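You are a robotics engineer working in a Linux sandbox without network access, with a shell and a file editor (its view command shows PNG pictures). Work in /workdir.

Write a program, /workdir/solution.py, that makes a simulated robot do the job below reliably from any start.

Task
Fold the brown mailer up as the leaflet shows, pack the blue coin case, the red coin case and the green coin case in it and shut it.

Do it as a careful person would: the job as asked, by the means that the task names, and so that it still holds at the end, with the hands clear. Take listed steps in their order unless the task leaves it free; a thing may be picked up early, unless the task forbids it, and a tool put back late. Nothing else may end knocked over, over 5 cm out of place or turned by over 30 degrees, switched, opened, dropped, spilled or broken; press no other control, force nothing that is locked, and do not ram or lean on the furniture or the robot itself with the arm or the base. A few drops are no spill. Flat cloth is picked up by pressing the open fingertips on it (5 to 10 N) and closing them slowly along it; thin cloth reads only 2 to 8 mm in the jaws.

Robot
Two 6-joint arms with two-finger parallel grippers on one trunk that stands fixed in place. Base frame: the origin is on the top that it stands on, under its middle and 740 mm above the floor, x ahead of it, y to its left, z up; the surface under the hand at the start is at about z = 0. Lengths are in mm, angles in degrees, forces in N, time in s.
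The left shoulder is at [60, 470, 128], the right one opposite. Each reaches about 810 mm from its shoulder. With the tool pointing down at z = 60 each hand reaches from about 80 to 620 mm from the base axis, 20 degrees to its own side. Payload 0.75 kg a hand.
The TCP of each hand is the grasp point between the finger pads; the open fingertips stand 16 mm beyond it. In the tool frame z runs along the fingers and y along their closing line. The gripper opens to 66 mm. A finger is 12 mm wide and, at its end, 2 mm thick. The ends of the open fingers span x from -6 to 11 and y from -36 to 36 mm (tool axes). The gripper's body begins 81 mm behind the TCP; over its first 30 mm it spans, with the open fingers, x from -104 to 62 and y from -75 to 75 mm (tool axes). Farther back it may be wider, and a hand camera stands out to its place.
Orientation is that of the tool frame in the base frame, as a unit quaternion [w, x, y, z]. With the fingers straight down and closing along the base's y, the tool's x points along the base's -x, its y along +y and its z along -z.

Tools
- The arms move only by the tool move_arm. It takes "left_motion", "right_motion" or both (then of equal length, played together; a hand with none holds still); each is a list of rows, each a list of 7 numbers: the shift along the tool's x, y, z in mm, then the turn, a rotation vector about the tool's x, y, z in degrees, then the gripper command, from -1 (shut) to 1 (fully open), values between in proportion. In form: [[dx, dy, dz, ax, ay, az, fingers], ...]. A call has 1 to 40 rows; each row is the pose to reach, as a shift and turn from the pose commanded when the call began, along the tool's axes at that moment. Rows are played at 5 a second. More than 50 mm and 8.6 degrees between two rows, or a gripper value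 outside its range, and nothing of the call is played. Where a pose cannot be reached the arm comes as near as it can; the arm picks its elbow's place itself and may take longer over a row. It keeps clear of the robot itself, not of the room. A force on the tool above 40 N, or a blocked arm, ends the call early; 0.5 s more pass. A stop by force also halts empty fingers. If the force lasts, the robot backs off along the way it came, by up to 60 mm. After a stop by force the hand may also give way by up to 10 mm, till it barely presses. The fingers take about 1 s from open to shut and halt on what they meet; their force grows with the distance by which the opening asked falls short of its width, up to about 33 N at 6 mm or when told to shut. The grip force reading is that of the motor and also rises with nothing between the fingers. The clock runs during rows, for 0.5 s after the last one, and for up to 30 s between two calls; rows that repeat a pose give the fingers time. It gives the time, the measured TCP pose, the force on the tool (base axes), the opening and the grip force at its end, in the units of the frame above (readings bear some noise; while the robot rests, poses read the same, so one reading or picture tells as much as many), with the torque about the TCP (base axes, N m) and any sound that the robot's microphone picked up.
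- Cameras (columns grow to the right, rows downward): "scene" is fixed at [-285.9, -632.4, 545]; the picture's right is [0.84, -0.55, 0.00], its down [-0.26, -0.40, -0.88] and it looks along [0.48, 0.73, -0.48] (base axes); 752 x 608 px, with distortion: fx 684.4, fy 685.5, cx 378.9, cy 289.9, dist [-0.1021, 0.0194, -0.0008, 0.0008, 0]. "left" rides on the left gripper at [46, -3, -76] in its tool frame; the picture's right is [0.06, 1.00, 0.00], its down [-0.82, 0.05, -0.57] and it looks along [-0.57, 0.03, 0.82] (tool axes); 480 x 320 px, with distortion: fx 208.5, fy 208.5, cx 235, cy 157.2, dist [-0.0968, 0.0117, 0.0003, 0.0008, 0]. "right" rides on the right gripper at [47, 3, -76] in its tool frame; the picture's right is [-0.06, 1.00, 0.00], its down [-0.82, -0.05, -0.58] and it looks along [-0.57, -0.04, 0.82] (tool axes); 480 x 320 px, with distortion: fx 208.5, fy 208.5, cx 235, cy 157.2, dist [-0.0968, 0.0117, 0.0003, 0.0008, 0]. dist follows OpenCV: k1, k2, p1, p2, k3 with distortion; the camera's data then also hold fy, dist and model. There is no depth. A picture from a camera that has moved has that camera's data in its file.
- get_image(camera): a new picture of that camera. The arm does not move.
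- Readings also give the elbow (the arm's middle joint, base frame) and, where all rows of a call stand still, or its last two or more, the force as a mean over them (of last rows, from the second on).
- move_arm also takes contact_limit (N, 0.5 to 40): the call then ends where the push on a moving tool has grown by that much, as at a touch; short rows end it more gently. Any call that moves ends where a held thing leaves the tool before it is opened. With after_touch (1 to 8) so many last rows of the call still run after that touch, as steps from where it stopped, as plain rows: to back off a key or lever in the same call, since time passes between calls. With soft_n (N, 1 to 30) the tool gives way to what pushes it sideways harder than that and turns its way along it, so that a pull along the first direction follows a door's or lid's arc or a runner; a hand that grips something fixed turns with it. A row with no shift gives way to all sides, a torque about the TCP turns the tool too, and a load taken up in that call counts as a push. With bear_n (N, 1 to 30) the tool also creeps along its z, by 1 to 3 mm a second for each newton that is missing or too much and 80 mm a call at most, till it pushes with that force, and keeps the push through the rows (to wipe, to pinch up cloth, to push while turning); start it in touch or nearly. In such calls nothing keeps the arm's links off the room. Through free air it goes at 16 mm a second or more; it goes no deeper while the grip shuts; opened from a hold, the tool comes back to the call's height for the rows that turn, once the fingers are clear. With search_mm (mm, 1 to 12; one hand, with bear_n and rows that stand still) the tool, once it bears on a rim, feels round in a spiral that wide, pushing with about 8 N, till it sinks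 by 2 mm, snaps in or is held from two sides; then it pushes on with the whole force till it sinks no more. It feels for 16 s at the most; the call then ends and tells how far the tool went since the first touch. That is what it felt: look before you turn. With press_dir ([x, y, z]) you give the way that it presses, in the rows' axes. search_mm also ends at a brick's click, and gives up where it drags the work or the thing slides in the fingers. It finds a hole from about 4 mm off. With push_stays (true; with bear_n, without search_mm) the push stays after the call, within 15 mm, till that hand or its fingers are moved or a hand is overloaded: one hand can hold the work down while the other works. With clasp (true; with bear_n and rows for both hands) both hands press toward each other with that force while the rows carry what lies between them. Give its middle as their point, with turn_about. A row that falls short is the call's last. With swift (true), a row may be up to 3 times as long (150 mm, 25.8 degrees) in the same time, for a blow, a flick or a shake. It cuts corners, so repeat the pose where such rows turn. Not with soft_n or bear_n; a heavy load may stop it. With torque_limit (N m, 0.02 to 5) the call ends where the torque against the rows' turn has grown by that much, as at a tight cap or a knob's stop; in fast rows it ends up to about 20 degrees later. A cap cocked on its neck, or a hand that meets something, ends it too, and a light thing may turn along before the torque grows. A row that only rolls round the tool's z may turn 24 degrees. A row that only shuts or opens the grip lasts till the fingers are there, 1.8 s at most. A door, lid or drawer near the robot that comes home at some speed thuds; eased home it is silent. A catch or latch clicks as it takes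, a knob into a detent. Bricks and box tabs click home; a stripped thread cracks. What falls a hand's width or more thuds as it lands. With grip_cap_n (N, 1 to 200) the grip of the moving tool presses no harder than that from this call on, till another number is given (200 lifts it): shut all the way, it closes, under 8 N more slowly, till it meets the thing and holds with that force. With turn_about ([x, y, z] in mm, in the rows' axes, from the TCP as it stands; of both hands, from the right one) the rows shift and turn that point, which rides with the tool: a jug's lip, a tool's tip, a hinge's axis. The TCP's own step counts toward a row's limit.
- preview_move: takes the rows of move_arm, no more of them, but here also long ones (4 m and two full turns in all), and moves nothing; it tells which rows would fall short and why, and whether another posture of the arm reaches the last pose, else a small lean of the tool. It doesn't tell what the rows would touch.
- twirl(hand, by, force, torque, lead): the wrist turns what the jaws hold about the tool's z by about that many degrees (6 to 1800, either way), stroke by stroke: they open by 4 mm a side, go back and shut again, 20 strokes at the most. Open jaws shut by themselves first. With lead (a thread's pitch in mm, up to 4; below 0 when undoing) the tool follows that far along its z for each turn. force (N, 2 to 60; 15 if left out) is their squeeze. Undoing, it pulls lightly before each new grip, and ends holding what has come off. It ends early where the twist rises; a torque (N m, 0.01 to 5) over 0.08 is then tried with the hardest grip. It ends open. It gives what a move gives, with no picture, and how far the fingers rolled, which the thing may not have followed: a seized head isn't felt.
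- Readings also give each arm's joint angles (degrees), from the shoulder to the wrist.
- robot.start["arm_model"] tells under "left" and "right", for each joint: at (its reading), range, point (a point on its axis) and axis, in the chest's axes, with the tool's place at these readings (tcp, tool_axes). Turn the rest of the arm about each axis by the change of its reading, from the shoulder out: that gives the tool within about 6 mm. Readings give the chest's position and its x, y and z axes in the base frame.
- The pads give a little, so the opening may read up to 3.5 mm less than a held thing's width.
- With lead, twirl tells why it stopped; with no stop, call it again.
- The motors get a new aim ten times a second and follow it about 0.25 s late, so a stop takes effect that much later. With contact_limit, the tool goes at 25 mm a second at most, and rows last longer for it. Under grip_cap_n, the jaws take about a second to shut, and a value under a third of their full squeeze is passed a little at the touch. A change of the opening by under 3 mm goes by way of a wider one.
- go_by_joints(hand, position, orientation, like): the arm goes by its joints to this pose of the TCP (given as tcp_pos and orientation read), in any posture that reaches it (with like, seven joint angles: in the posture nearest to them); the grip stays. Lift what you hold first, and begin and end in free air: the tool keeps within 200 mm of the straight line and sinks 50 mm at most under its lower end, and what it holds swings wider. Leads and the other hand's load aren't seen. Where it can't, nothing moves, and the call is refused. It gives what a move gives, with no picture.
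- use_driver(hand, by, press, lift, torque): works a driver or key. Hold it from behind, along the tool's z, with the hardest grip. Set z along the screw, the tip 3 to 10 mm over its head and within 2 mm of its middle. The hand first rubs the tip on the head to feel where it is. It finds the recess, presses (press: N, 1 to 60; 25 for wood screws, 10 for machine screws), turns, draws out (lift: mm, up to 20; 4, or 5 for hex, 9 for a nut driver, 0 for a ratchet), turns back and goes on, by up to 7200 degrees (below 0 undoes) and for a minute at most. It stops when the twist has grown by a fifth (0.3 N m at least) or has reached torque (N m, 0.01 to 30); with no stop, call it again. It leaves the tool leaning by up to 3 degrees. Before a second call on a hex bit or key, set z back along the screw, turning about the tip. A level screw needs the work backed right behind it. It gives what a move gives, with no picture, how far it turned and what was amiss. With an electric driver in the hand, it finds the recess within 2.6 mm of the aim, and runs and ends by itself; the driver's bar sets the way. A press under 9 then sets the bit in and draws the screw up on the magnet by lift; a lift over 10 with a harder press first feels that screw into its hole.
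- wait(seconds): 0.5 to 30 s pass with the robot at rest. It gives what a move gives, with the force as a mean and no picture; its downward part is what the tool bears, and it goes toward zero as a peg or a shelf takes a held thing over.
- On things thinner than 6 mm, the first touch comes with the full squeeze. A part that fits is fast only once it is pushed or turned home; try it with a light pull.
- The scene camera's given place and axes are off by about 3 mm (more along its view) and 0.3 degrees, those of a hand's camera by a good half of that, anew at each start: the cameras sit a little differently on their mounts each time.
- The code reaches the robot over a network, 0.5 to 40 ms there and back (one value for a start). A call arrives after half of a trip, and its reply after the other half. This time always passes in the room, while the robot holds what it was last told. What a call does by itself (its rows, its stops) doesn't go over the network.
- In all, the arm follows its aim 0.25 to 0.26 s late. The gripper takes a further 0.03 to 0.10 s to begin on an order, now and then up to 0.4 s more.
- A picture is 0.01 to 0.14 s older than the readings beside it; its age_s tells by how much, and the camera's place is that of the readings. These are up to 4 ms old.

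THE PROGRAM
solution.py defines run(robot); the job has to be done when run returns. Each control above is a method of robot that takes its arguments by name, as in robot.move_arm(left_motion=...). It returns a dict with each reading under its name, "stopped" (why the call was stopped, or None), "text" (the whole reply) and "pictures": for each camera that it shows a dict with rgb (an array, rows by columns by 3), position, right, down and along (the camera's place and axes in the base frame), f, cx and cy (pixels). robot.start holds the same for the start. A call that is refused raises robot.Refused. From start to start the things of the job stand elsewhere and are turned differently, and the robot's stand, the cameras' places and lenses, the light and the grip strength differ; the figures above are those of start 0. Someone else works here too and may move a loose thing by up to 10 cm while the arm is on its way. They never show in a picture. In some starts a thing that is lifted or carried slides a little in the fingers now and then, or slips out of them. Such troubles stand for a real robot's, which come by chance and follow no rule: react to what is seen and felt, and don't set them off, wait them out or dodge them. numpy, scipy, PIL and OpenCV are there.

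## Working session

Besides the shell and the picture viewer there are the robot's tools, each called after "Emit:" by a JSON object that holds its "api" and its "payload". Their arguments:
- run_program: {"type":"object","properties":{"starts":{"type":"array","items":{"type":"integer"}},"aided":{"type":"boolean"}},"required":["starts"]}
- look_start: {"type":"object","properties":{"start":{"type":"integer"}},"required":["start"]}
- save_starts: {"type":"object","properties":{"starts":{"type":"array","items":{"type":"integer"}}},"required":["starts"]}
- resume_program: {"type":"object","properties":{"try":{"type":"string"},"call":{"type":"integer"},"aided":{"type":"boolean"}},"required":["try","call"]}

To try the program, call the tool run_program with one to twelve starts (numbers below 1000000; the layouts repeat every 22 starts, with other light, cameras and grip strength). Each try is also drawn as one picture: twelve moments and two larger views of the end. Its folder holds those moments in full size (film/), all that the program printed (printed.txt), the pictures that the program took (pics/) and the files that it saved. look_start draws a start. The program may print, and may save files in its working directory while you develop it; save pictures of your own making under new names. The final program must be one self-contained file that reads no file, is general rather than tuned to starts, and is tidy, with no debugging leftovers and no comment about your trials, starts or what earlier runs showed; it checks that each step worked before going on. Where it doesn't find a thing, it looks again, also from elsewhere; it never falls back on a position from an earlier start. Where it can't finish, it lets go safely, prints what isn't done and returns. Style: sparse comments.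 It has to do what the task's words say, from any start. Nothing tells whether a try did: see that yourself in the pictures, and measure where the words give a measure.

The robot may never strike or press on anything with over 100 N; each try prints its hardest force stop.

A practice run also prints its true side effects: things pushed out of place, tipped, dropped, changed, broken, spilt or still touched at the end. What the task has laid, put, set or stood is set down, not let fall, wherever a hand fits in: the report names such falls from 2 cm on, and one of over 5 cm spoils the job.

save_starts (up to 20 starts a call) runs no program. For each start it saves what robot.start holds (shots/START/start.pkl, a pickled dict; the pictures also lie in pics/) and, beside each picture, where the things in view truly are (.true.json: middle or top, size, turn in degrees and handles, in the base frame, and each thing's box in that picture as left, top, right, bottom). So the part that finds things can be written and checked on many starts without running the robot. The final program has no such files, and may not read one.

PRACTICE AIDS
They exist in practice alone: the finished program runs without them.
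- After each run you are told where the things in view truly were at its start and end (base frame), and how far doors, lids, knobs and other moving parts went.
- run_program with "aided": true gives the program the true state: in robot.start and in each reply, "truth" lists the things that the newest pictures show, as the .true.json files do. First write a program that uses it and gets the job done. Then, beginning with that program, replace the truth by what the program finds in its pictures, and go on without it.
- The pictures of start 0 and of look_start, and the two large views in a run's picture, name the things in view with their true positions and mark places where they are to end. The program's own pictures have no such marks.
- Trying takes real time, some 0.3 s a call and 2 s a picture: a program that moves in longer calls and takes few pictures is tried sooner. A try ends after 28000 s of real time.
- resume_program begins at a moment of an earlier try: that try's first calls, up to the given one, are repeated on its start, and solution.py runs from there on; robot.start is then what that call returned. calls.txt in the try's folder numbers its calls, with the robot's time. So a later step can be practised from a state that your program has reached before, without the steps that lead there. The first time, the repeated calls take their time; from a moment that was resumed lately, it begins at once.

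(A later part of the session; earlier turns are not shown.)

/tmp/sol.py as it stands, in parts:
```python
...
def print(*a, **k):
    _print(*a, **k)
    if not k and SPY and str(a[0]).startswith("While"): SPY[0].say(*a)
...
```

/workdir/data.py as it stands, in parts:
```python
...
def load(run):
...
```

```bash
cd /workdir && cat src/arm.py src/dev.py mk.py final.py
```

```text
FRICTION = np.array([.18, .45, .52, .16, .19, .2])
COMPLY = np.array([.25, .14, .16, .23, .23, .5])
SAG = np.array([[0, 0, 0, 0], [-.98, -.87, -.15, -.26], [0, -.3, -.14, .4], [0, 0, -.92, -.16], [0, 0, -.39, -.19], [0, 0, 0, .85]])
TIP = np.array([2.5, 0, 16])

class Stuck(Exception):
    pass

def levers(hand, q):
    pts, axes, p, R = chain(hand, q)
    links = np.array([pts[2] - pts[1], pts[3] - pts[2], p - pts[3], R[:, 0] * 100])
    return axes @ np.cross(links, [0, 0, -1]).T / 300

def jaw(gap): return float(np.clip(gap / 33 - 1, -1, 1))

class Arm:
    """A pose is x, y, z of the point between the fingertips, the three angles of held(), the opening and the force
    that the tips are to exert. The soft joints are led ahead of their aim by their sag, their friction and that force."""

    def __init__(self, rig, hand):
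        self.rig, self.hand = rig, hand
        self.offset, self.lean = np.zeros((2, 6))
        self.aim = np.array([0, 0, 0, 100 * SIDE[hand], 0, 0, 66., 0, 0, 0])
        self.resync()

    def resync(self):
        self.cmd, self.q_aim = self.tcp, self.q
        self.aim = np.r_[self.pose, self.aim[6], 0, 0, 0]

    @property
    def tcp(self):
        r = self.rig.last
        return np.array(r[self.hand + '_tcp_pos']), q2R(r[self.hand + '_orientation'])

    @property
    def q(self): return read_joints(self.rig.last, self.hand)

    @property
    def pose(self): return self.pose_at(self.q)

    def pose_at(self, q):
        p, R = fk(self.hand, q + self.offset)
        w = -R[:, 2]
        lean = w[:2] / max(np.hypot(*w[:2]), 1e-9) * np.degrees(np.arccos(np.clip(w[2], -1, 1)))
        x = vec2R([-lean[1], lean[0], 0]).T @ R[:, 0]
        cam = (np.degrees(np.arctan2(x[1], x[0])) - self.aim[3] + 180) % 360 - 180 + self.aim[3]
        return np.r_[p + R @ TIP, cam, lean]

    def calibrate(self, offset):
        self.offset = offset
        self.aim[:6] = self.pose_at(self.q_aim)

    @property
    def gap(self): return self.rig.last[self.hand + '_finger_gap']

    @property
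    def force(self): return np.array(self.rig.last[self.hand + '_ft_force'])

    @property
    def bearing(self): return self.aim[9] < 0

    @property
    def miss(self): return self.pose[:3] - self.aim[:3]

    def solve(self, x, like):
        R = held(*x[3:6])
        q = ik(self.hand, x[:3] - R @ TIP, R, like)
        if q is None or (q - self.offset < LIMITS[:, 0] + 1).any() or (q - self.offset > LIMITS[:, 1] - 1).any():
            raise Stuck(f'the {self.hand} arm cannot reach {np.round(x[:6])}')
        return q - self.offset

    def led(self, q, load=(0, 0, 0)):
        push = COMPLY * (load @ jacobian(self.hand, q)[:3]) / 1000
        lever = levers(self.hand, q)
        friction = FRICTION + [0, .56 * abs(lever[1] @ [1, .7, .3, 0]), 0, 0, 0, 0]
        return fk(self.hand, q + (SAG * lever).sum(1) + friction * self.lean + push)

    def swing(self, x):
        """Goes by the joints, which also ties later rows to a known commanded pose."""
        q = self.solve(x, self.q_aim)
        self.lean = np.clip((q - self.q_aim) / .15, -1, 1)
        p, R = self.led(q)
        self.rig.read(self.rig.robot.go_by_joints(hand=self.hand, position=p.tolist(), orientation=R2q(R), like=np.insert(q, 2, 0).tolist()))
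        self.cmd, self.q_aim, self.aim = (p, R), q, np.r_[x[:6], self.aim[6], 0, 0, 0]

    def route(self, poses, step=12., turn=6., ease=False):
        """Rows of even pace from the present aim through these poses."""
        way = np.array([self.aim, *poses], float)
        d = np.diff(way, axis=0)
        spin = [np.linalg.norm(rvec(held(*a[3:6]).T @ held(*(a[3:6] + e[3:6] / 8)))) * 8 for a, e in zip(way, d)]
        cost = np.max([np.linalg.norm(d[:, :3], axis=1) / step, np.array(spin) / turn, np.abs(d[:, 6]) / 16], 0)
        s = np.r_[0, np.cumsum(cost + 1e-6)]
        pace = np.ones(max(1, int(np.ceil(s[-1] - 1e-3))))
        if ease: pace = np.r_[.4, pace, .35]
        return list(np.array([np.interp(np.cumsum(pace) / pace.sum() * s[-1], s, c) for c in way.T]).T)

    def commands(self, rows):
        qs = [self.q_aim]
        for x in rows:
            qs.append(self.solve(x, qs[-1]))
        out = []
        for q, x in zip(qs[1:], rows):
            self.lean = np.clip(self.lean + (q - self.q_aim) / .15, -1, 1)
            self.q_aim, self.aim = q, np.array(x, float)
            out.append((*self.led(q, x[7:]), jaw(x[6])))
        return out

    def even(self, commands, step, turn):
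        """Splits commands that lie too far apart for one row."""
        a, out = self.cmd, []
        for b in commands:
            d, w = b[0] - a[0], rvec(a[1].T @ b[1])
            n = max(1, int(np.ceil(max(np.linalg.norm(d) / step, np.linalg.norm(w) / turn))))
            out += [(a[0] + d * k / n, a[1] @ vec2R(w * k / n), b[2]) for k in range(1, n + 1)]
            a = b
        return out

    def play(self, rows, swift=False):
        commands = self.even(self.commands(rows), *((140, 25) if swift else (48, 8.4)))
        for i in range(0, len(commands), 40):
            (p0, R0), part = self.cmd, commands[i:i + 40]
            motion = [[*map(float, R0.T @ (p - p0)), *map(float, rvec(R0.T @ R)), g] for p, R, g in part]
            reply = self.rig.read(self.rig.robot.move_arm(**{self.hand + '_motion': motion}, swift=swift))
            self.cmd = part[-1][:2]
            if reply['stopped'] or 'out of reach' in reply['text']:
                self.resync()
                raise Stuck(str(reply['stopped'] or 'out of reach'))

    def follow(self, poses, step=12., turn=6.): self.play(self.route(poses, step, turn))

    def travel(self, *poses): self.play(self.route(poses, 42, 13, True), swift=True)

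    def moved(self, dx=0., dy=0., dz=0., gap=None):
        x = self.aim.copy()
        x[:3] += dx, dy, dz
        if gap is not None: x[6] = gap
        return x

    def press(self, z, force):
        """Comes down on a surface at about this height and goes on pressing on it."""
        while self.force[2] < 7 or self.pose[2] > z + 6:
            if self.aim[2] < z - 22: raise Stuck(f'the {self.hand} hand found nothing to press on')
            self.follow([self.moved(dz=-1.5)])
        self.rig.robot.say('      touch', self.hand, round(self.pose[2] - z, 1), round(self.aim[2] - z, 1), self.force)  # dev
        self.bear(self.pose[2], force)

    def bear(self, z, force):
        x = np.r_[self.aim[:2], z, self.aim[3:9], -force]
        self.q_aim = self.solve(x, self.q_aim)
        self.follow([x])

    def unload(self, dz=8.):
        x = self.moved()
        x[2], x[7:] = max(x[2], self.pose[2]) + dz, 0
        return x

class Rig:
    """Both arms, the latest readings, and the number of clicks heard so far."""
    def __init__(self, robot):
        self.robot, self.last, self.clicks = robot, robot.start, 0
        self.left, self.right = Arm(self, 'left'), Arm(self, 'right')

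    def read(self, reply):
        self.last = reply
        self.clicks += sum(line.count('click') for line in reply['text'].split('\n') if line.startswith('heard'))
        return reply

import pickle, base64, traceback, inspect, time
np.set_printoptions(precision=1, suppress=True, linewidth=200)
def key_of(k):
    k = k.replace('brown mailer ', '')
    s = 1 if k.startswith('left ') else -1 if k.startswith('right ') else 0
    n = k.split(' ', 1)[1] if s else k
    n = {'outer wall': 'outer', 'inner wall': 'inner', 'wall top': 'top', 'lid wing': 'wing', 'back wall': 'back', 'front wall': 'front', 'tuck flap': 'tuck'}.get(n, n)
    return (n, s) if s else n
def nm(k): return k if isinstance(k, str) else 'RL'[k[1] > 0] + {'back ear': 'be', 'front ear': 'fe'}.get(k[0], k[0])
class Spy:
    def __init__(self, robot):
        self._r = robot; self.start = robot.start; self.Refused = robot.Refused
        self.log = [('start', {}, robot.start)]; self.n = 0; self.t = robot.start.get('t')
        self.out = open('notes.txt', 'w'); self.marks = []; self.seen = {}; self.shown = {}; self.troubles = 0; SPY.append(self)
    def __getattr__(self, name):
        f = getattr(self._r, name)
        def g(**kw):
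            r = f(**kw); self.n += 1; self.t = r.get('t') or self.t
            self.log.append((name, kw, r))
            for t in r.get('truth') or []: self.seen[t['name']] = t
            for l in r['text'].split('\n'):
                if not l.startswith(('left_', 'right_', 't:', 'chest', 'taken', 'stops so far')) and 'joints allow' not in l and l.strip() and not l.startswith('truth'): self.say('   #', self.n, l[:200])
            return r
        return g
    def say(self, *a):
        print(*a, file=self.out, flush=True)
    def save(self):
        pickle.dump(self.log, open('log.pkl', 'wb')); pickle.dump(self.marks, open('marks.pkl', 'wb'))
def where():
    return '<'.join(f.function for f in inspect.stack()[2:] if isinstance(f.frame.f_locals.get('self'), Job) and f.function not in ('look', 'attempt', 'log', 'note', '<lambda>'))
def describe(self, tag, est):
    spy = self.robot; seen, spy.seen = spy.seen, {}
    m = seen.get('brown mailer'); B = rz(self.place[2]); line = f'[{spy.n}] {tag} {self.place.round(0)}'
    if m:
        line += f" d{self.place - [*m['centre'][:2], (m['yaw'] + 270) % 360 - 180]}" + (f" tilt {m['tilt']}" if m['tilt'] else '')
    for k, t in sorted(seen.items()):
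        if 'now' in t and k.startswith('brown mailer'):
            k = key_of(k); e = self.angles[k]; new = abs(t['now'] - spy.shown.get(k, 0)) > 1.5
            if new: spy.shown[k] = t['now']
            if est and abs(e - t['now']) > 2.5: line += f" {nm(k)}={t['now']:.0f}!{e:.0f}"
            elif new: line += f" {nm(k)}={t['now']:.0f}"
        if 'case' in k and m and np.hypot(*(np.array(t['centre'][:2]) - m['centre'][:2])) < 120:
            now = np.r_[B.T @ (np.array(t['centre']) - [*m['centre'][:2], 0]), (t['yaw'] - m['yaw']) % 180 - 90, t['tilt']].round()
            if np.abs(now - spy.shown.get(k, 999)).max() > 2: line += f" {k.split()[0]}{now}"; spy.shown[k] = now
    for a in (self.left, self.right):
        if not est and a.aim[2] < 170 or np.abs(a.miss).max() > 4: line += f" | {a.hand[0]} miss{B.T @ a.miss} F{(B.T @ a.force).round(0)} g{a.gap}"
    spy.marks.append((spy.n, tag, self.tracker.x.copy(), est))
    return line.replace('[ ', '[').replace('. ', ' ').replace('.]', ']').replace('  ', ' ').replace('  ', ' ')
def dev_log(self, found):
    T = self.tracker
    fits = getattr(T, 'fits', [])
    self.robot.say(describe(self, where(), True), f"q={T.quality[0]}/{T.quality[1]:.2f}", '' if found else 'LOST', *[f'{f[0]:.0f}' for f in fits if len(fits) > 1])
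def dev_note(self, tag, *arms):
    if NOTES:
        for a in arms: self.robot.get_image(camera=a.hand)
        self.robot.say(describe(self, '  ' + tag, False))
    if tag in FAULTS: FAULTS.remove(tag); raise Stuck('injected at ' + tag)
def dev_trouble(self, e):
    self.robot.say('TROUBLE', repr(e), ' '.join(f'{f.name}:{f.lineno}' for f in traceback.extract_tb(e.__traceback__)[1:]))
    for c in ('scene', 'left', 'right'): self.robot.get_image(camera=c)
    self.robot.say(describe(self, 'trouble', False))
    self.robot.troubles += 1
    if self.robot.troubles > TROUBLES: raise SystemError('too many troubles')
def dev_case(self, colour, place, *more):
    t = self.robot.seen.get(colour + ' coin case'); self.robot.seen = {}
    self.robot.say(f'[{self.robot.n}]   case', colour, place, t and (t['centre'], t['yaw']), *[round(m, 2) for m in more])
Job.log, Job.note, Job.log_case, Job.trouble = dev_log, dev_note, dev_case, dev_trouble
_print = print
def print(*a, **k):
    _print(*a, **k)
    if not k and SPY and str(a[0]).startswith("While"): SPY[0].say(*a)
SPY = []
def snap(job):
    d = {k: v for k, v in job.__dict__.items() if k not in ('robot', 'rig', 'left', 'right', 'tracker')}
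    d['arms'] = {a.hand: {k: v for k, v in a.__dict__.items() if k != 'rig'} for a in (job.left, job.right)}
    d['last'] = {k: v for k, v in job.rig.last.items() if k not in ('pictures', 'truth')}
    d['heard'] = job.rig.clicks
    d['tracker'] = job.tracker.x, job.tracker.P
    return pickle.dumps(d)
def run(robot):
    spy = Spy(robot); job = Job(spy); table = {k.replace(' ', '_'): v for k, v in job.steps().items()}; steps = list(table)
    if SNAP:
        d = pickle.loads(base64.b64decode(SNAP[2])); spy.n = SNAP[1]; steps = steps[steps.index(SNAP[0]):]
        for h, a in d.pop('arms').items(): getattr(job, h).__dict__.update(a)
        job.rig.last = d.pop('last'); job.rig.clicks = d.pop('heard', 0); d.pop('clicks', 0); job.tracker.x, job.tracker.P = d.pop('tracker'); job.__dict__.update(d)
    t0 = time.time()
    try:
        for s in steps:
            open(f'snap_{s}.pkl', 'wb').write(pickle.dumps((s, spy.n, base64.b64encode(snap(job)).decode())))
            spy.say('==', s, spy.n, spy.t, round(time.time() - t0))
            if s == UNTIL: break
            if not job.attempt(table[s]): spy.say('GAVE UP', s); print('GAVE UP', s); break
        else: open('snap_end.pkl', 'wb').write(pickle.dumps(('end', spy.n, base64.b64encode(snap(job)).decode()))); spy.say('== end', spy.n, spy.t)
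    except Exception as e:
        spy.say('ERROR', repr(e), ' '.join(f'{f.name}:{f.lineno}' for f in traceback.extract_tb(e.__traceback__)[1:])); print('ERROR', e)
        try:
            for c in ('scene', 'left', 'right'): spy.get_image(camera=c)
            spy.say(describe(job, 'error', False))
        except Exception: pass
    spy.save()
    return job
#!/usr/bin/env python3
"""mk.py [snap=RUN/STEP[:AS]] [until=STEP] [out=FILE]"""
import sys,pickle,py_compile,time
a=dict(x.split('=') for x in sys.argv[1:])
parts=a.get('parts','kin,cam,box,par,eye,find,arm,job,dev').split(',')
src=''.join(open(f'/workdir/src/{p}.py').read() for p in parts)
S=None
if 'snap' in a:
    run,step=a['snap'].split('/'); step,_,name=step.partition(':')
    import glob; d=glob.glob(f'/workdir/runs/{run}*')[0]
    S=pickle.load(open(f'{d}/snap_{step}.pkl','rb')); S=(name or S[0],S[1],S[2]); print('resume',d.split('/')[-1],'call',S[1])
src+=f'\nSNAP = {S!r}\nUNTIL = {a.get("until")!r}\nNOTES = {a.get("notes",1)}\nFAULTS = {[f.replace("_"," ") for f in a.get("faults","").split(",") if f]!r}\nTROUBLES = {a.get("troubles",6)}\n'
out=a.get('out','/workdir/solution.py'); open(out,'w').write(src); py_compile.compile(out,doraise=True); print(time.strftime('%T'))
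#!/usr/bin/env python3
"""Builds the final solution.py (or the file given)."""
import sys,re,ast,py_compile
HEAD='''"""Folds the mailer, packs the three coin cases in it and shuts it.

Lengths are in mm, angles in degrees and forces in N. The mailer is tracked as a hinged model whose
edges are fitted to the pictures; the same fit calibrates the soft arms.
"""
import copy

import cv2
import numpy as np
from scipy.ndimage import gaussian_filter1d
from scipy.spatial.transform import Rotation as Rot
'''
lines=[]
for p in 'kin,cam,box,par,eye,find,arm,job'.split(','):
    lines+=['']+[l.rstrip() for l in open(f'/workdir/src/{p}.py') if not l.rstrip().endswith('# dev') and not re.match(r'(import|from) ',l)]
src='\n'.join(lines)+'\n'
tree=ast.parse(src); L=src.split('\n'); out=[]; prev=None; end=0
for node in tree.body:
    start=min([node.lineno]+[d.lineno for d in getattr(node,'decorator_list',[])])-1
    between=L[end:start]; notes=[l for l in between if l.strip()]
    block=isinstance(node,(ast.FunctionDef,ast.ClassDef))
    gap=2 if block or prev else 1 if (prev is None or '' in between) else 0
    out+=['']*gap+notes+L[start:node.end_lineno]; prev=block; end=node.end_lineno
src=HEAD+'\n'.join(out)+'\n'
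path=sys.argv[1] if len(sys.argv)>1 else '/workdir/solution.py'
open(path,'w').write(src); py_compile.compile(path,doraise=True)
tree=ast.parse(src)
used={n.id for n in ast.walk(tree) if isinstance(n,ast.Name) and isinstance(n.ctx,ast.Load)}|{n.attr for n in ast.walk(tree) if isinstance(n,ast.Attribute) and isinstance(n.ctx,ast.Load)}
defs={n.name for n in ast.walk(tree) if isinstance(n,(ast.FunctionDef,ast.ClassDef))}|{n.id for n in ast.walk(tree) if isinstance(n,ast.Name) and isinstance(n.ctx,ast.Store)}|{n.attr for n in ast.walk(tree) if isinstance(n,ast.Attribute) and isinstance(n.ctx,ast.Store)}
print('unused:',sorted(defs-used-{'run','__init__','_'}))
for f in ast.walk(tree):
    if isinstance(f,ast.FunctionDef):
        st={n.id for n in ast.walk(f) if isinstance(n,ast.Name) and isinstance(n.ctx,ast.Store)}|{a.arg for a in f.args.args}
        ld={n.id for n in ast.walk(f) if isinstance(n,ast.Name) and isinstance(n.ctx,ast.Load)}
        if st-ld-{'_','self'}: print('  local',f.name,st-ld-{'_','self'})
print(len(src.split('\n')),'lines; longest',max(map(len,src.split('\n'))), '; dev words:',re.findall(r'\.say|\.note\(|\.log|truth|pickle|open\(',src))
```

```bash
cd /workdir && cp -r src src_v8 && ./final.py
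```

```text
unused: []
1660 lines; longest 191 ; dev words: ['.log', '.log']
```

Emit:
{"api": "run_program", "payload": {"starts": [130]}}

```text
start 130: the program ran to its end; ended at 469 s after 292 calls; force stops 0; side effects: sale tray was pushed out of place; show tray was pushed out of place; picture: runs/071_start130/film.png
truly, at the start (base frame, mm): brown mailer middle [69.0, 282.0, 2.0], turned -85.0 degrees; blue coin case middle [216.0, 29.0, 12.0], turned -175.0 degrees; brown mailer inside top [73.0, 282.0, 3.0], turned -85.0 degrees; red coin case middle [219.0, -56.0, 12.0], turned 177.0 degrees; green coin case middle [222.0, -141.0, 12.0], turned -172.0 degrees; microphone middle [465.0, -480.0, 96.0], turned -90.0 degrees; ring light middle [465.0, -380.0, 126.0], turned -90.0 degrees; red plug middle [336.0, -479.0, 6.0], turned 0.0 degrees; red plug middle [290.0, -479.0, 6.0], turned 0.0 degrees; full nickel tube middle [415.0, 512.0, 42.0], turned 90.0 degrees; yellow lead middle [225.0, -482.0, 3.0]; white push cap middle [350.0, 512.0, 7.0], turned 90.0 degrees; full nickel tube middle [415.0, 575.0, 42.0], turned 90.0 degrees; yellow plug middle [248.0, -356.0, 6.0], turned 0.0 degrees; white push cap middle [350.0, 575.0, 7.0], turned 90.0 degrees; brown mailer left lid wing middle [227.0, 400.0, 2.0], turned to 0.0 degrees (shut 90.0, open 0.0)
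truly, at the end (base frame, mm): brown mailer middle [147.0, 179.0, 2.0], turned -37.0 degrees; blue coin case middle [376.0, 42.0, 12.0], turned 155.0 degrees; brown mailer inside top [149.0, 182.0, 3.0], turned -37.0 degrees; red coin case middle [337.0, -32.0, 12.0], turned 147.0 degrees; green coin case middle [297.0, -108.0, 12.0], turned 157.0 degrees; brown mailer left lid wing middle [112.0, 304.0, 112.0], turned to -1.1 degrees (shut 90.0, open 0.0); brown mailer tuck flap middle [201.0, 249.0, 189.0], turned to 1.0 degrees (shut 90.0, open 0.0); grey goods tray middle [337.0, -34.0, 6.0], turned 152.0 degrees; brown mailer lid middle [194.0, 241.0, 111.0], turned to 6.6 degrees (shut 90.0, open 0.0); brown mailer right wall top middle [246.0, 102.0, 51.0], turned to 78.1 degrees (shut 90.0, open 0.0); brown mailer left front ear middle [20.0, 201.0, 29.0], turned to -0.5 degrees (shut 90.0, open 0.0); brown mailer right inner wall middle [228.0, 117.0, 72.0], turned to 7.8 degrees (shut 90.0, open 0.0); brown mailer left back ear middle [96.0, 300.0, 27.0], turned to -7.7 degrees (shut 90.0, open 0.0); brown mailer right front ear middle [196.0, 96.0, 32.0], turned to 91.2 degrees (shut 90.0, open 0.0); brown mailer right outer wall middle [235.0, 111.0, 25.0], turned to 53.2 degrees (shut 90.0, open 0.0); brown mailer left outer wall middle [49.0, 253.0, 2.0], turned to 0.5 degrees (shut 90.0, open 0.0)
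truly, parts that move: brown mailer left lid wing turns from 90 (shut) to 0 (open) degrees: 0 at the start, -1.3 to 0.2 on the way, -1.1 at the end; brown mailer right inner wall turns from 90 (shut) to 0 (open) degrees: 0 at the start, -36.1 to 113.1 on the way, 7.8 at the end; brown mailer tuck flap turns from 90 (shut) to 0 (open) degrees: -0 at the start, -0 to 3 on the way, 1 at the end; brown mailer right outer wall turns from 90 (shut) to 0 (open) degrees: -0 at the start, -1.3 to 90.6 on the way, 53.2 at the end; brown mailer back wall turns from 90 (shut) to 0 (open) degrees: -0 at the start, -0 to 147.3 on the way, 75.2 at the end; brown mailer right back ear turns from 90 (shut) to 0 (open) degrees: 0 at the start, -26.2 to 148.2 on the way, 84.2 at the end; brown mailer front wall turns from 90 (shut) to 0 (open) degrees: 0 at the start, 0 to 140.4 on the way, 81.9 at the end; brown mailer right front ear turns from 90 (shut) to 0 (open) degrees: -0 at the start, -11.8 to 159.8 on the way, 91.2 at the end
Letting go: stopped in row 21 (right hand): the arm was blocked; the commanded pose is now the measured one.
Letting go: the tabs did not click in.
Letting go: the tabs did not click in.
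Letting go: the right hand did not get hold.
Letting go: the inner wall does not go down.
Not done: right wall, left back ear, left front ear, left wall, blue coin case, red coin case, green coin case, left wing, right wing, tuck, shutting the lid
```

View /workdir/v/a.png

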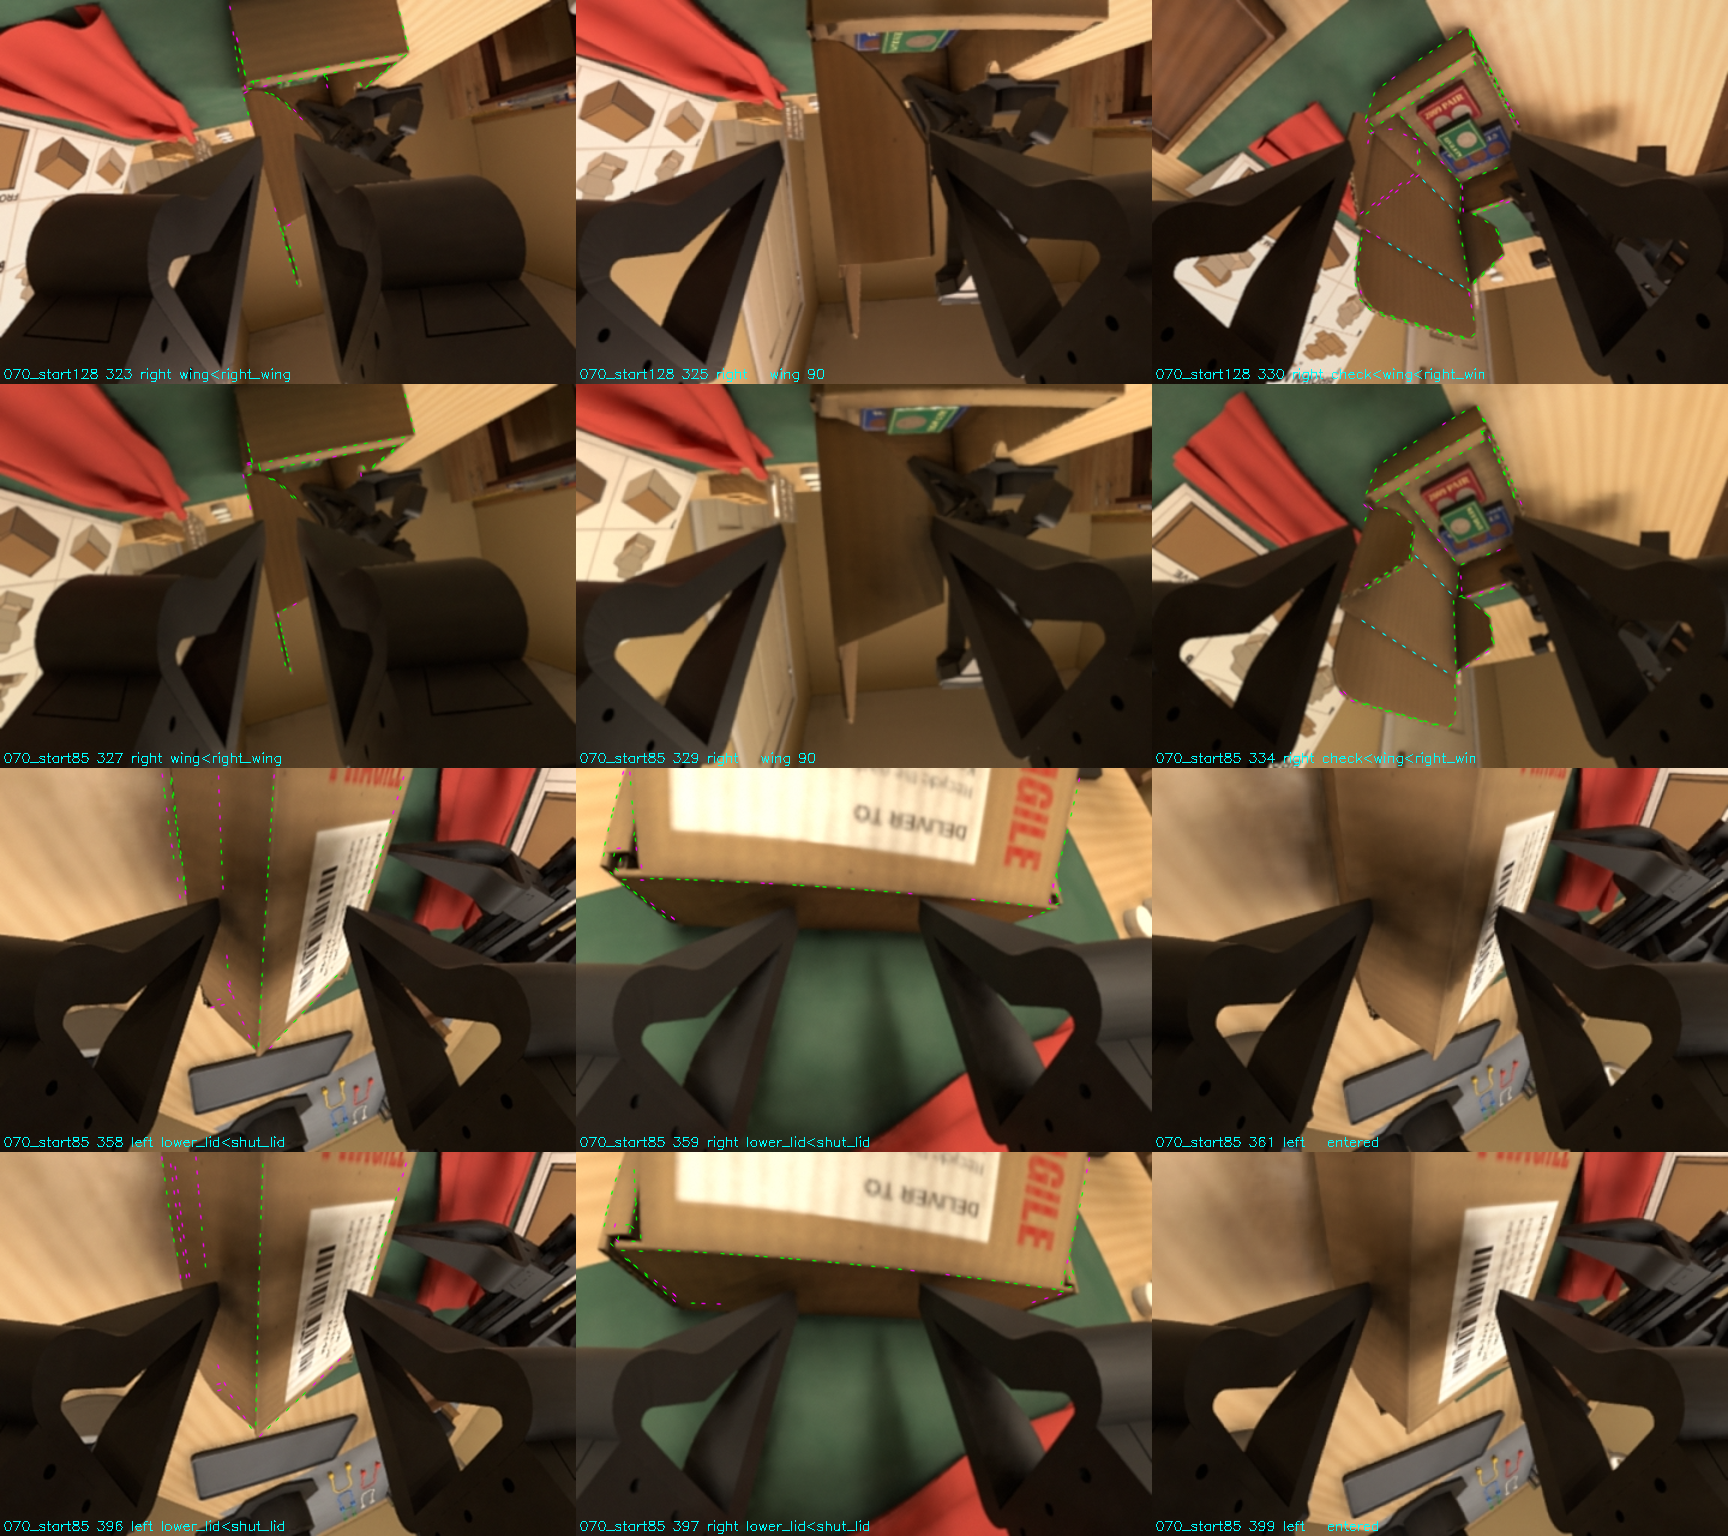

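View /workdir/runs/071_start130/film.png

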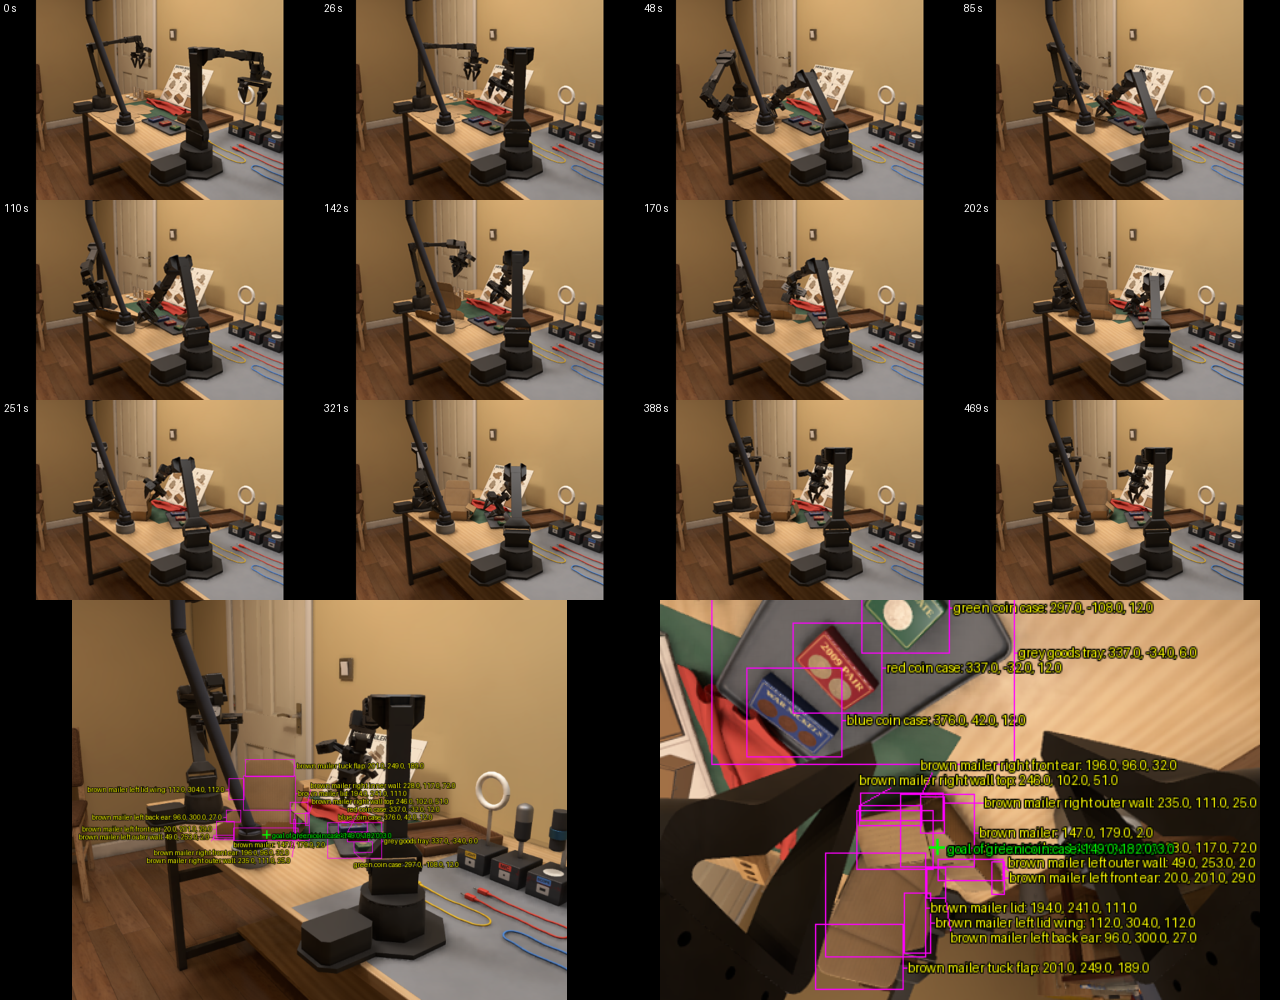

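```bash
cd /workdir && ls runs/071_start130 runs/071_start130/film | head -50; head -c 5000 runs/071_start130/calls.txt; ls shots | wc -l; ls shots
```

```text
runs/071_start130:
calls.txt
film
film.png
pics
printed.txt
solution.py

runs/071_start130/film:
00_0s.png
01_26s.png
02_48s.png
03_85s.png
04_110s.png
05_142s.png
06_170s.png
07_202s.png
08_251s.png
09_321s.png
10_388s.png
11_469s.png
1 1.9 s go_by_joints
2 4.2 s go_by_joints
3 5.3 s move_arm
4 5.3 s get_image
5 9.9 s move_arm
6 9.9 s get_image
7 11.9 s move_arm
8 14.8 s move_arm
9 14.8 s get_image
10 18.6 s move_arm
11 18.6 s get_image
12 20.9 s move_arm
13 23.6 s move_arm
14 23.6 s get_image
15 25.6 s move_arm
16 25.6 s get_image
17 29.4 s move_arm
18 29.4 s get_image
19 31.4 s move_arm
20 32.1 s move_arm
21 32.8 s move_arm
22 33.5 s move_arm
23 34.2 s move_arm
24 35.0 s move_arm
25 36.9 s move_arm
26 36.9 s get_image
27 37.9 s move_arm
28 40.4 s move_arm
29 43.3 s move_arm
30 44.0 s move_arm
31 44.8 s move_arm
32 45.5 s move_arm
33 46.2 s move_arm
34 46.9 s move_arm
35 47.6 s move_arm
36 48.3 s move_arm
37 48.3 s get_image
38 48.4 s get_image
39 51.6 s move_arm
40 54.7 s move_arm
41 61.2 s wait
42 63.2 s move_arm
43 65.1 s move_arm
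44 65.1 s get_image
45 65.1 s get_image
46 66.7 s move_arm
47 69.0 s move_arm
48 70.3 s move_arm
49 70.3 s get_image
50 71.5 s move_arm
51 73.3 s move_arm
52 75.2 s move_arm
53 75.9 s move_arm
54 75.9 s get_image
55 77.9 s move_arm
56 78.6 s move_arm
57 79.3 s move_arm
58 80.0 s move_arm
59 80.8 s move_arm
60 81.5 s move_arm
61 82.2 s move_arm
62 82.9 s move_arm
63 83.6 s move_arm
64 85.1 s move_arm
65 86.4 s move_arm
66 87.5 s move_arm
67 89.0 s move_arm
68 90.0 s move_arm
69 91.7 s move_arm
70 93.0 s move_arm
71 96.1 s move_arm
72 97.6 s move_arm
73 98.9 s move_arm
74 99.6 s move_arm
75 99.6 s get_image
76 99.6 s get_image
77 102.9 s move_arm
78 105.0 s move_arm
79 109.8 s move_arm
80 116.3 s wait
81 119.5 s move_arm
82 120.6 s move_arm
83 120.6 s get_image
84 120.6 s get_image
85 123.2 s move_arm
86 123.2 s get_image
87 123.3 s get_image
88 127.1 s move_arm
89 133.6 s wait
90 136.5 s move_arm
91 138.4 s move_arm
92 138.4 s get_image
93 138.5 s get_image
94 139.8 s move_arm
95 142.1 s move_arm
96 143.6 s move_arm
97 146.0 s go_by_joints
98 148.1 s move_arm
99 150.9 s go_by_joints
100 150.9 s get_image
101 152.8 s move_arm
102 154.1 s move_arm
103 155.4 s move_arm
104 158.0 s move_arm
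105 158.7 s move_arm
106 160.3 s move_arm
107 160.3 s get_image
108 160.5 s get_image
109 160.5 s get_image
110 165.7 s move_arm
111 166.8 s move_arm
112 168.3 s move_arm
113 169.7 s move_arm
114 171.2 s move_arm
115 173.3 s move_arm
116 175.2 s go_by_joints
117 176.9 s move_arm
118 179.0 s go_by_joints
119 180.5 s move_arm
120 180.5 s get_image
121 186.5 s move_arm
122 188.0 s go_by_joints
123 191.3 s move_arm
124 194.1 s go_by_joints
125 194.1 s get_image
126 196.0 s move_arm
127 197.3 s move_arm
128 198.6 s move_arm
129 199.5 s move_arm
130 200.2 s move_arm
131 202.1 s move_arm
132 202.1 s get_image
133 202.3 s get_image
134 202.3 s get_image
135 207.3 s move_arm
136 210.8 s wait
137 213.1 s move_arm
138 214.4 s move_arm
139 214.4 s get_image
140 216.1 s move_arm
141 217.4 s move_arm
142 218.2 s move_arm
143 218.2 s get_image
144 220.8 s move_arm
145 222.1 s move_arm
146 223.8 s move_arm
147 224.9 s move_arm
148 226.3 s move_arm
149 227.7 s move_arm
150 227.7 s get_image
151 230.5 s move_arm
152 230.5 s get_image
153 234.4 s move_arm
154 237.9 s wait
155 239.6 s move_arm
156 241.5 s move_arm
157 241.5 s get_image
158 243.0 s move_arm
159 243.0 s get_image
160 244.2 s move_arm
161 245.5 s move_arm
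162 246.8 s move_arm
163 247.9 s move_arm
164 247.9 s get_image
165 251.2 s move_arm
166 251.2 s get_image
167 251.2 s get_image
168 253.6 s move_arm
169 256.6 s move_arm
170 258.3 s move_arm
171 259.6 s move_arm
172 260.3 s move_arm
173 262.1 s move_arm
174 263.9 s move_arm
175 265.6 s move_arm
176 267.5 s move_arm
177 269.4 s move_arm
178 271.3 s move_arm
179 273.2 s move_arm
180 275.4 s move_arm
181 276.7 s move_arm
182 278.2 s move_arm
183 279.1 s move_arm
184 280.6 s move_arm
185 282.7 s move_arm
186 284.6 s go_by_joints
187 286.6 s move_arm
188 288.7 s go_by_joints
189 290.2 s move_arm
190 290.2 s get_image
191 299.3 s move_arm
192 300.8 s go_by_joints
193 303.5 s move_arm
194 306.4 s go_by_joints
195 306.4 s get_image
196 308.3 s move_arm
197 309.6 s move_arm
198 310.9 s move_arm
199 312.4 s move_arm
200 313.1 s move_arm
201 313.1 s get_image
202 313.6 s get_image
203 313.6 s get_image
204 315.0 s move_arm
205 315.0 s get_image
206 315.3 s get_image
207 315.4 s get_image
208 316.6 s move_arm
209 318.1 s move_arm
210 319.4 s move_arm
211 320.5 s move_arm
212 320.5 s get_image
213 320.8 s get_image
214 320.8 s get_image
215 324.6 s move_arm
216 324.6 s get_image
217 324.6 s get_image
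218 325.7 s get_image
219 341.6 s move_arm
220 344.5 s move_arm
221 346.2 s move_arm
222 347.5 s move_arm
223 348.7 s move_arm
224 350.0 s move_arm
225 351.8 s move_arm
226 353.6 s move_arm
227 355.5 s move_arm
228 357.4 s move_arm
229 359.3 s move_arm
230 361.2 s move_arm
231 363.4 s move_arm
232 364.3 s move_arm
233 365.8 s move_arm
234 366.7 s move_arm
235 368.2 s move_arm
236 370.3 s move_arm
237 372.3 s go_by_joints
238 374.2 s move_arm
239 376.3 s go_by_joints
240 378.2 s move_arm
241 378.2 s get_image
242 387.8 s move_arm
243 389.3 s go_by20
0
1
10
11
12
13
14
15
16
17
18
19
2
3
4
5
6
7
8
9
```

Emit:
{"api": "save_starts", "payload": {"starts": [20,21]}}

```text
shots/20: start.pkl, pics/000_scene.true.json, pics/000_right.true.json, pics/000_left.true.json
shots/21: start.pkl, pics/000_scene.true.json, pics/000_right.true.json, pics/000_left.true.json
```

```bash
cd /workdir && ls shots/20 shots/20/pics; cat > t20.py <<'E'
import json,glob
for s in range(22):
    d={}
    for f in glob.glob(f'shots/{s}/**/*.true.json',recursive=True):
        j=json.load(open(f))
        for t in (j if isinstance(j,list) else j.get('things',j.get('truth',[]))): d[t['name']]=t
    def p(n):
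        t=d.get(n)
        return f"{n.split()[0]}({t.get('centre',t.get('middle'))[0]:.0f},{t.get('centre',t.get('middle'))[1]:.0f},{t.get('yaw',0):.0f})" if t else n.split()[0]+'-'
    print(s,*[p(n) for n in ('brown mailer','grey goods tray','blue coin case','red coin case','green coin case','microphone','ring light')])
    if s in(0,20,21): print('   ',[(k,t.get('centre'),t.get('size')) for k,t in d.items() if 'tray' in k or 'cloth' in k or 'leaflet' in k or 'mat' in k])
E
python3 t20.py
```

```text
shots/20:
pics
start.pkl

shots/20/pics:
000_left.json
000_left.png
000_left.true.json
000_right.json
000_right.png
000_right.true.json
000_scene.json
000_scene.png
000_scene.true.json
0 brown(119,211,-69) grey- blue(59,-206,-114) red(135,-245,-122) green(211,-283,-111) microphone- ring-
    [('red cloth', [431.0, 130.0, 10.0], None), ('brown tray', [460.0, -230.0, 15.0], [205.0, 270.0, 30.0]), ('leaflet', [628.0, 140.0, 133.0], [420.0, 193.0, 265.0])]
1 brown(56,194,-108) grey- blue(169,-271,46) red(111,-208,38) green(54,-146,49) microphone- ring(465,-430,-90)
2 brown(107,254,-64) grey(145,-145,-85) blue(60,-152,-82) red(145,-145,-90) green(230,-137,-79) microphone- ring-
3 brown(122,155,-79) grey- blue(20,-146,-98) red(104,-162,-106) green(187,-178,-95) microphone- ring-
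4 brown(29,206,-79) grey(171,-151,-163) blue(146,-70,-160) red(171,-151,-168) green(197,-232,-157) microphone- ring(465,-380,-90)
5 brown(126,250,-86) grey(153,-144,-88) blue(68,-147,-85) red(153,-144,-93) green(238,-141,-82) microphone- ring-
6 brown(57,178,-75) grey(148,-186,-92) blue(63,-183,-89) red(148,-186,-97) green(233,-189,-86) microphone- ring-
7 brown(127,150,-85) grey(137,-232,115) blue(214,-195,118) red(137,-232,110) green(60,-268,121) microphone- ring-
8 brown(64,169,-109) grey(148,-191,-179) blue(147,-106,-176) red(148,-191,176) green(149,-276,-173) microphone- ring-
9 brown(106,166,-75) grey(144,-153,-91) blue(59,-151,-88) red(144,-153,-96) green(229,-154,-85) microphone- ring-
10 brown(60,206,-62) grey(215,-161,4) blue(221,-246,7) red(215,-161,-1) green(209,-76,10) microphone- ring-
11 brown(106,201,-98) grey(129,-225,129) blue(196,-172,132) red(129,-225,124) green(63,-278,135) microphone- ring-
12 brown(90,258,-64) grey- blue(56,-153,-89) red- green(226,-160,-86) microphone- ring-
13 brown(93,196,-73) grey- blue(211,-319,55) red(144,-266,47) green(78,-213,58) microphone- ring-
14 brown(58,242,-54) grey- blue(213,-137,98) red(128,-144,90) green(44,-151,101) microphone(465,-480,-90) ring(465,-380,-90)
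15 brown(59,179,-101) grey(142,-244,-101) blue(59,-228,-98) red(142,-244,-106) green(226,-259,-95) microphone- ring-
16 brown(129,183,-99) grey(166,-235,21) blue(196,-314,24) red(166,-235,16) green(135,-155,27) microphone- ring-
17 brown(136,144,-104) grey- blue(247,-248,97) red(162,-253,89) green(78,-258,100) microphone- ring-
18 brown(63,230,-103) grey(183,-141,-156) blue(149,-64,-153) red(183,-141,-161) green(218,-219,-150) microphone- ring-
19 brown(86,197,-86) grey- blue(205,-269,69) red(127,-235,61) green(50,-200,72) microphone- ring-
20 brown(69,282,-85) grey- blue(216,29,-175) red(219,-56,177) green(222,-141,-172) microphone(465,-480,-90) ring(465,-380,-90)
    []
21 brown(95,196,-107) grey(129,-213,-64) blue(52,-250,-61) red(129,-213,-69) green(205,-177,-58) microphone- ring(465,-480,-90)
    [('red cloth', [432.0, 130.0, 10.0], None), ('brown tray', [460.0, -230.0, 15.0], [205.0, 270.0, 30.0]), ('leaflet', [622.0, 119.0, 133.0], [420.0, 193.0, 265.0]), ('grey goods tray', [129.0, -213.0, 6.0], [150.0, 270.0, 12.0])]
```

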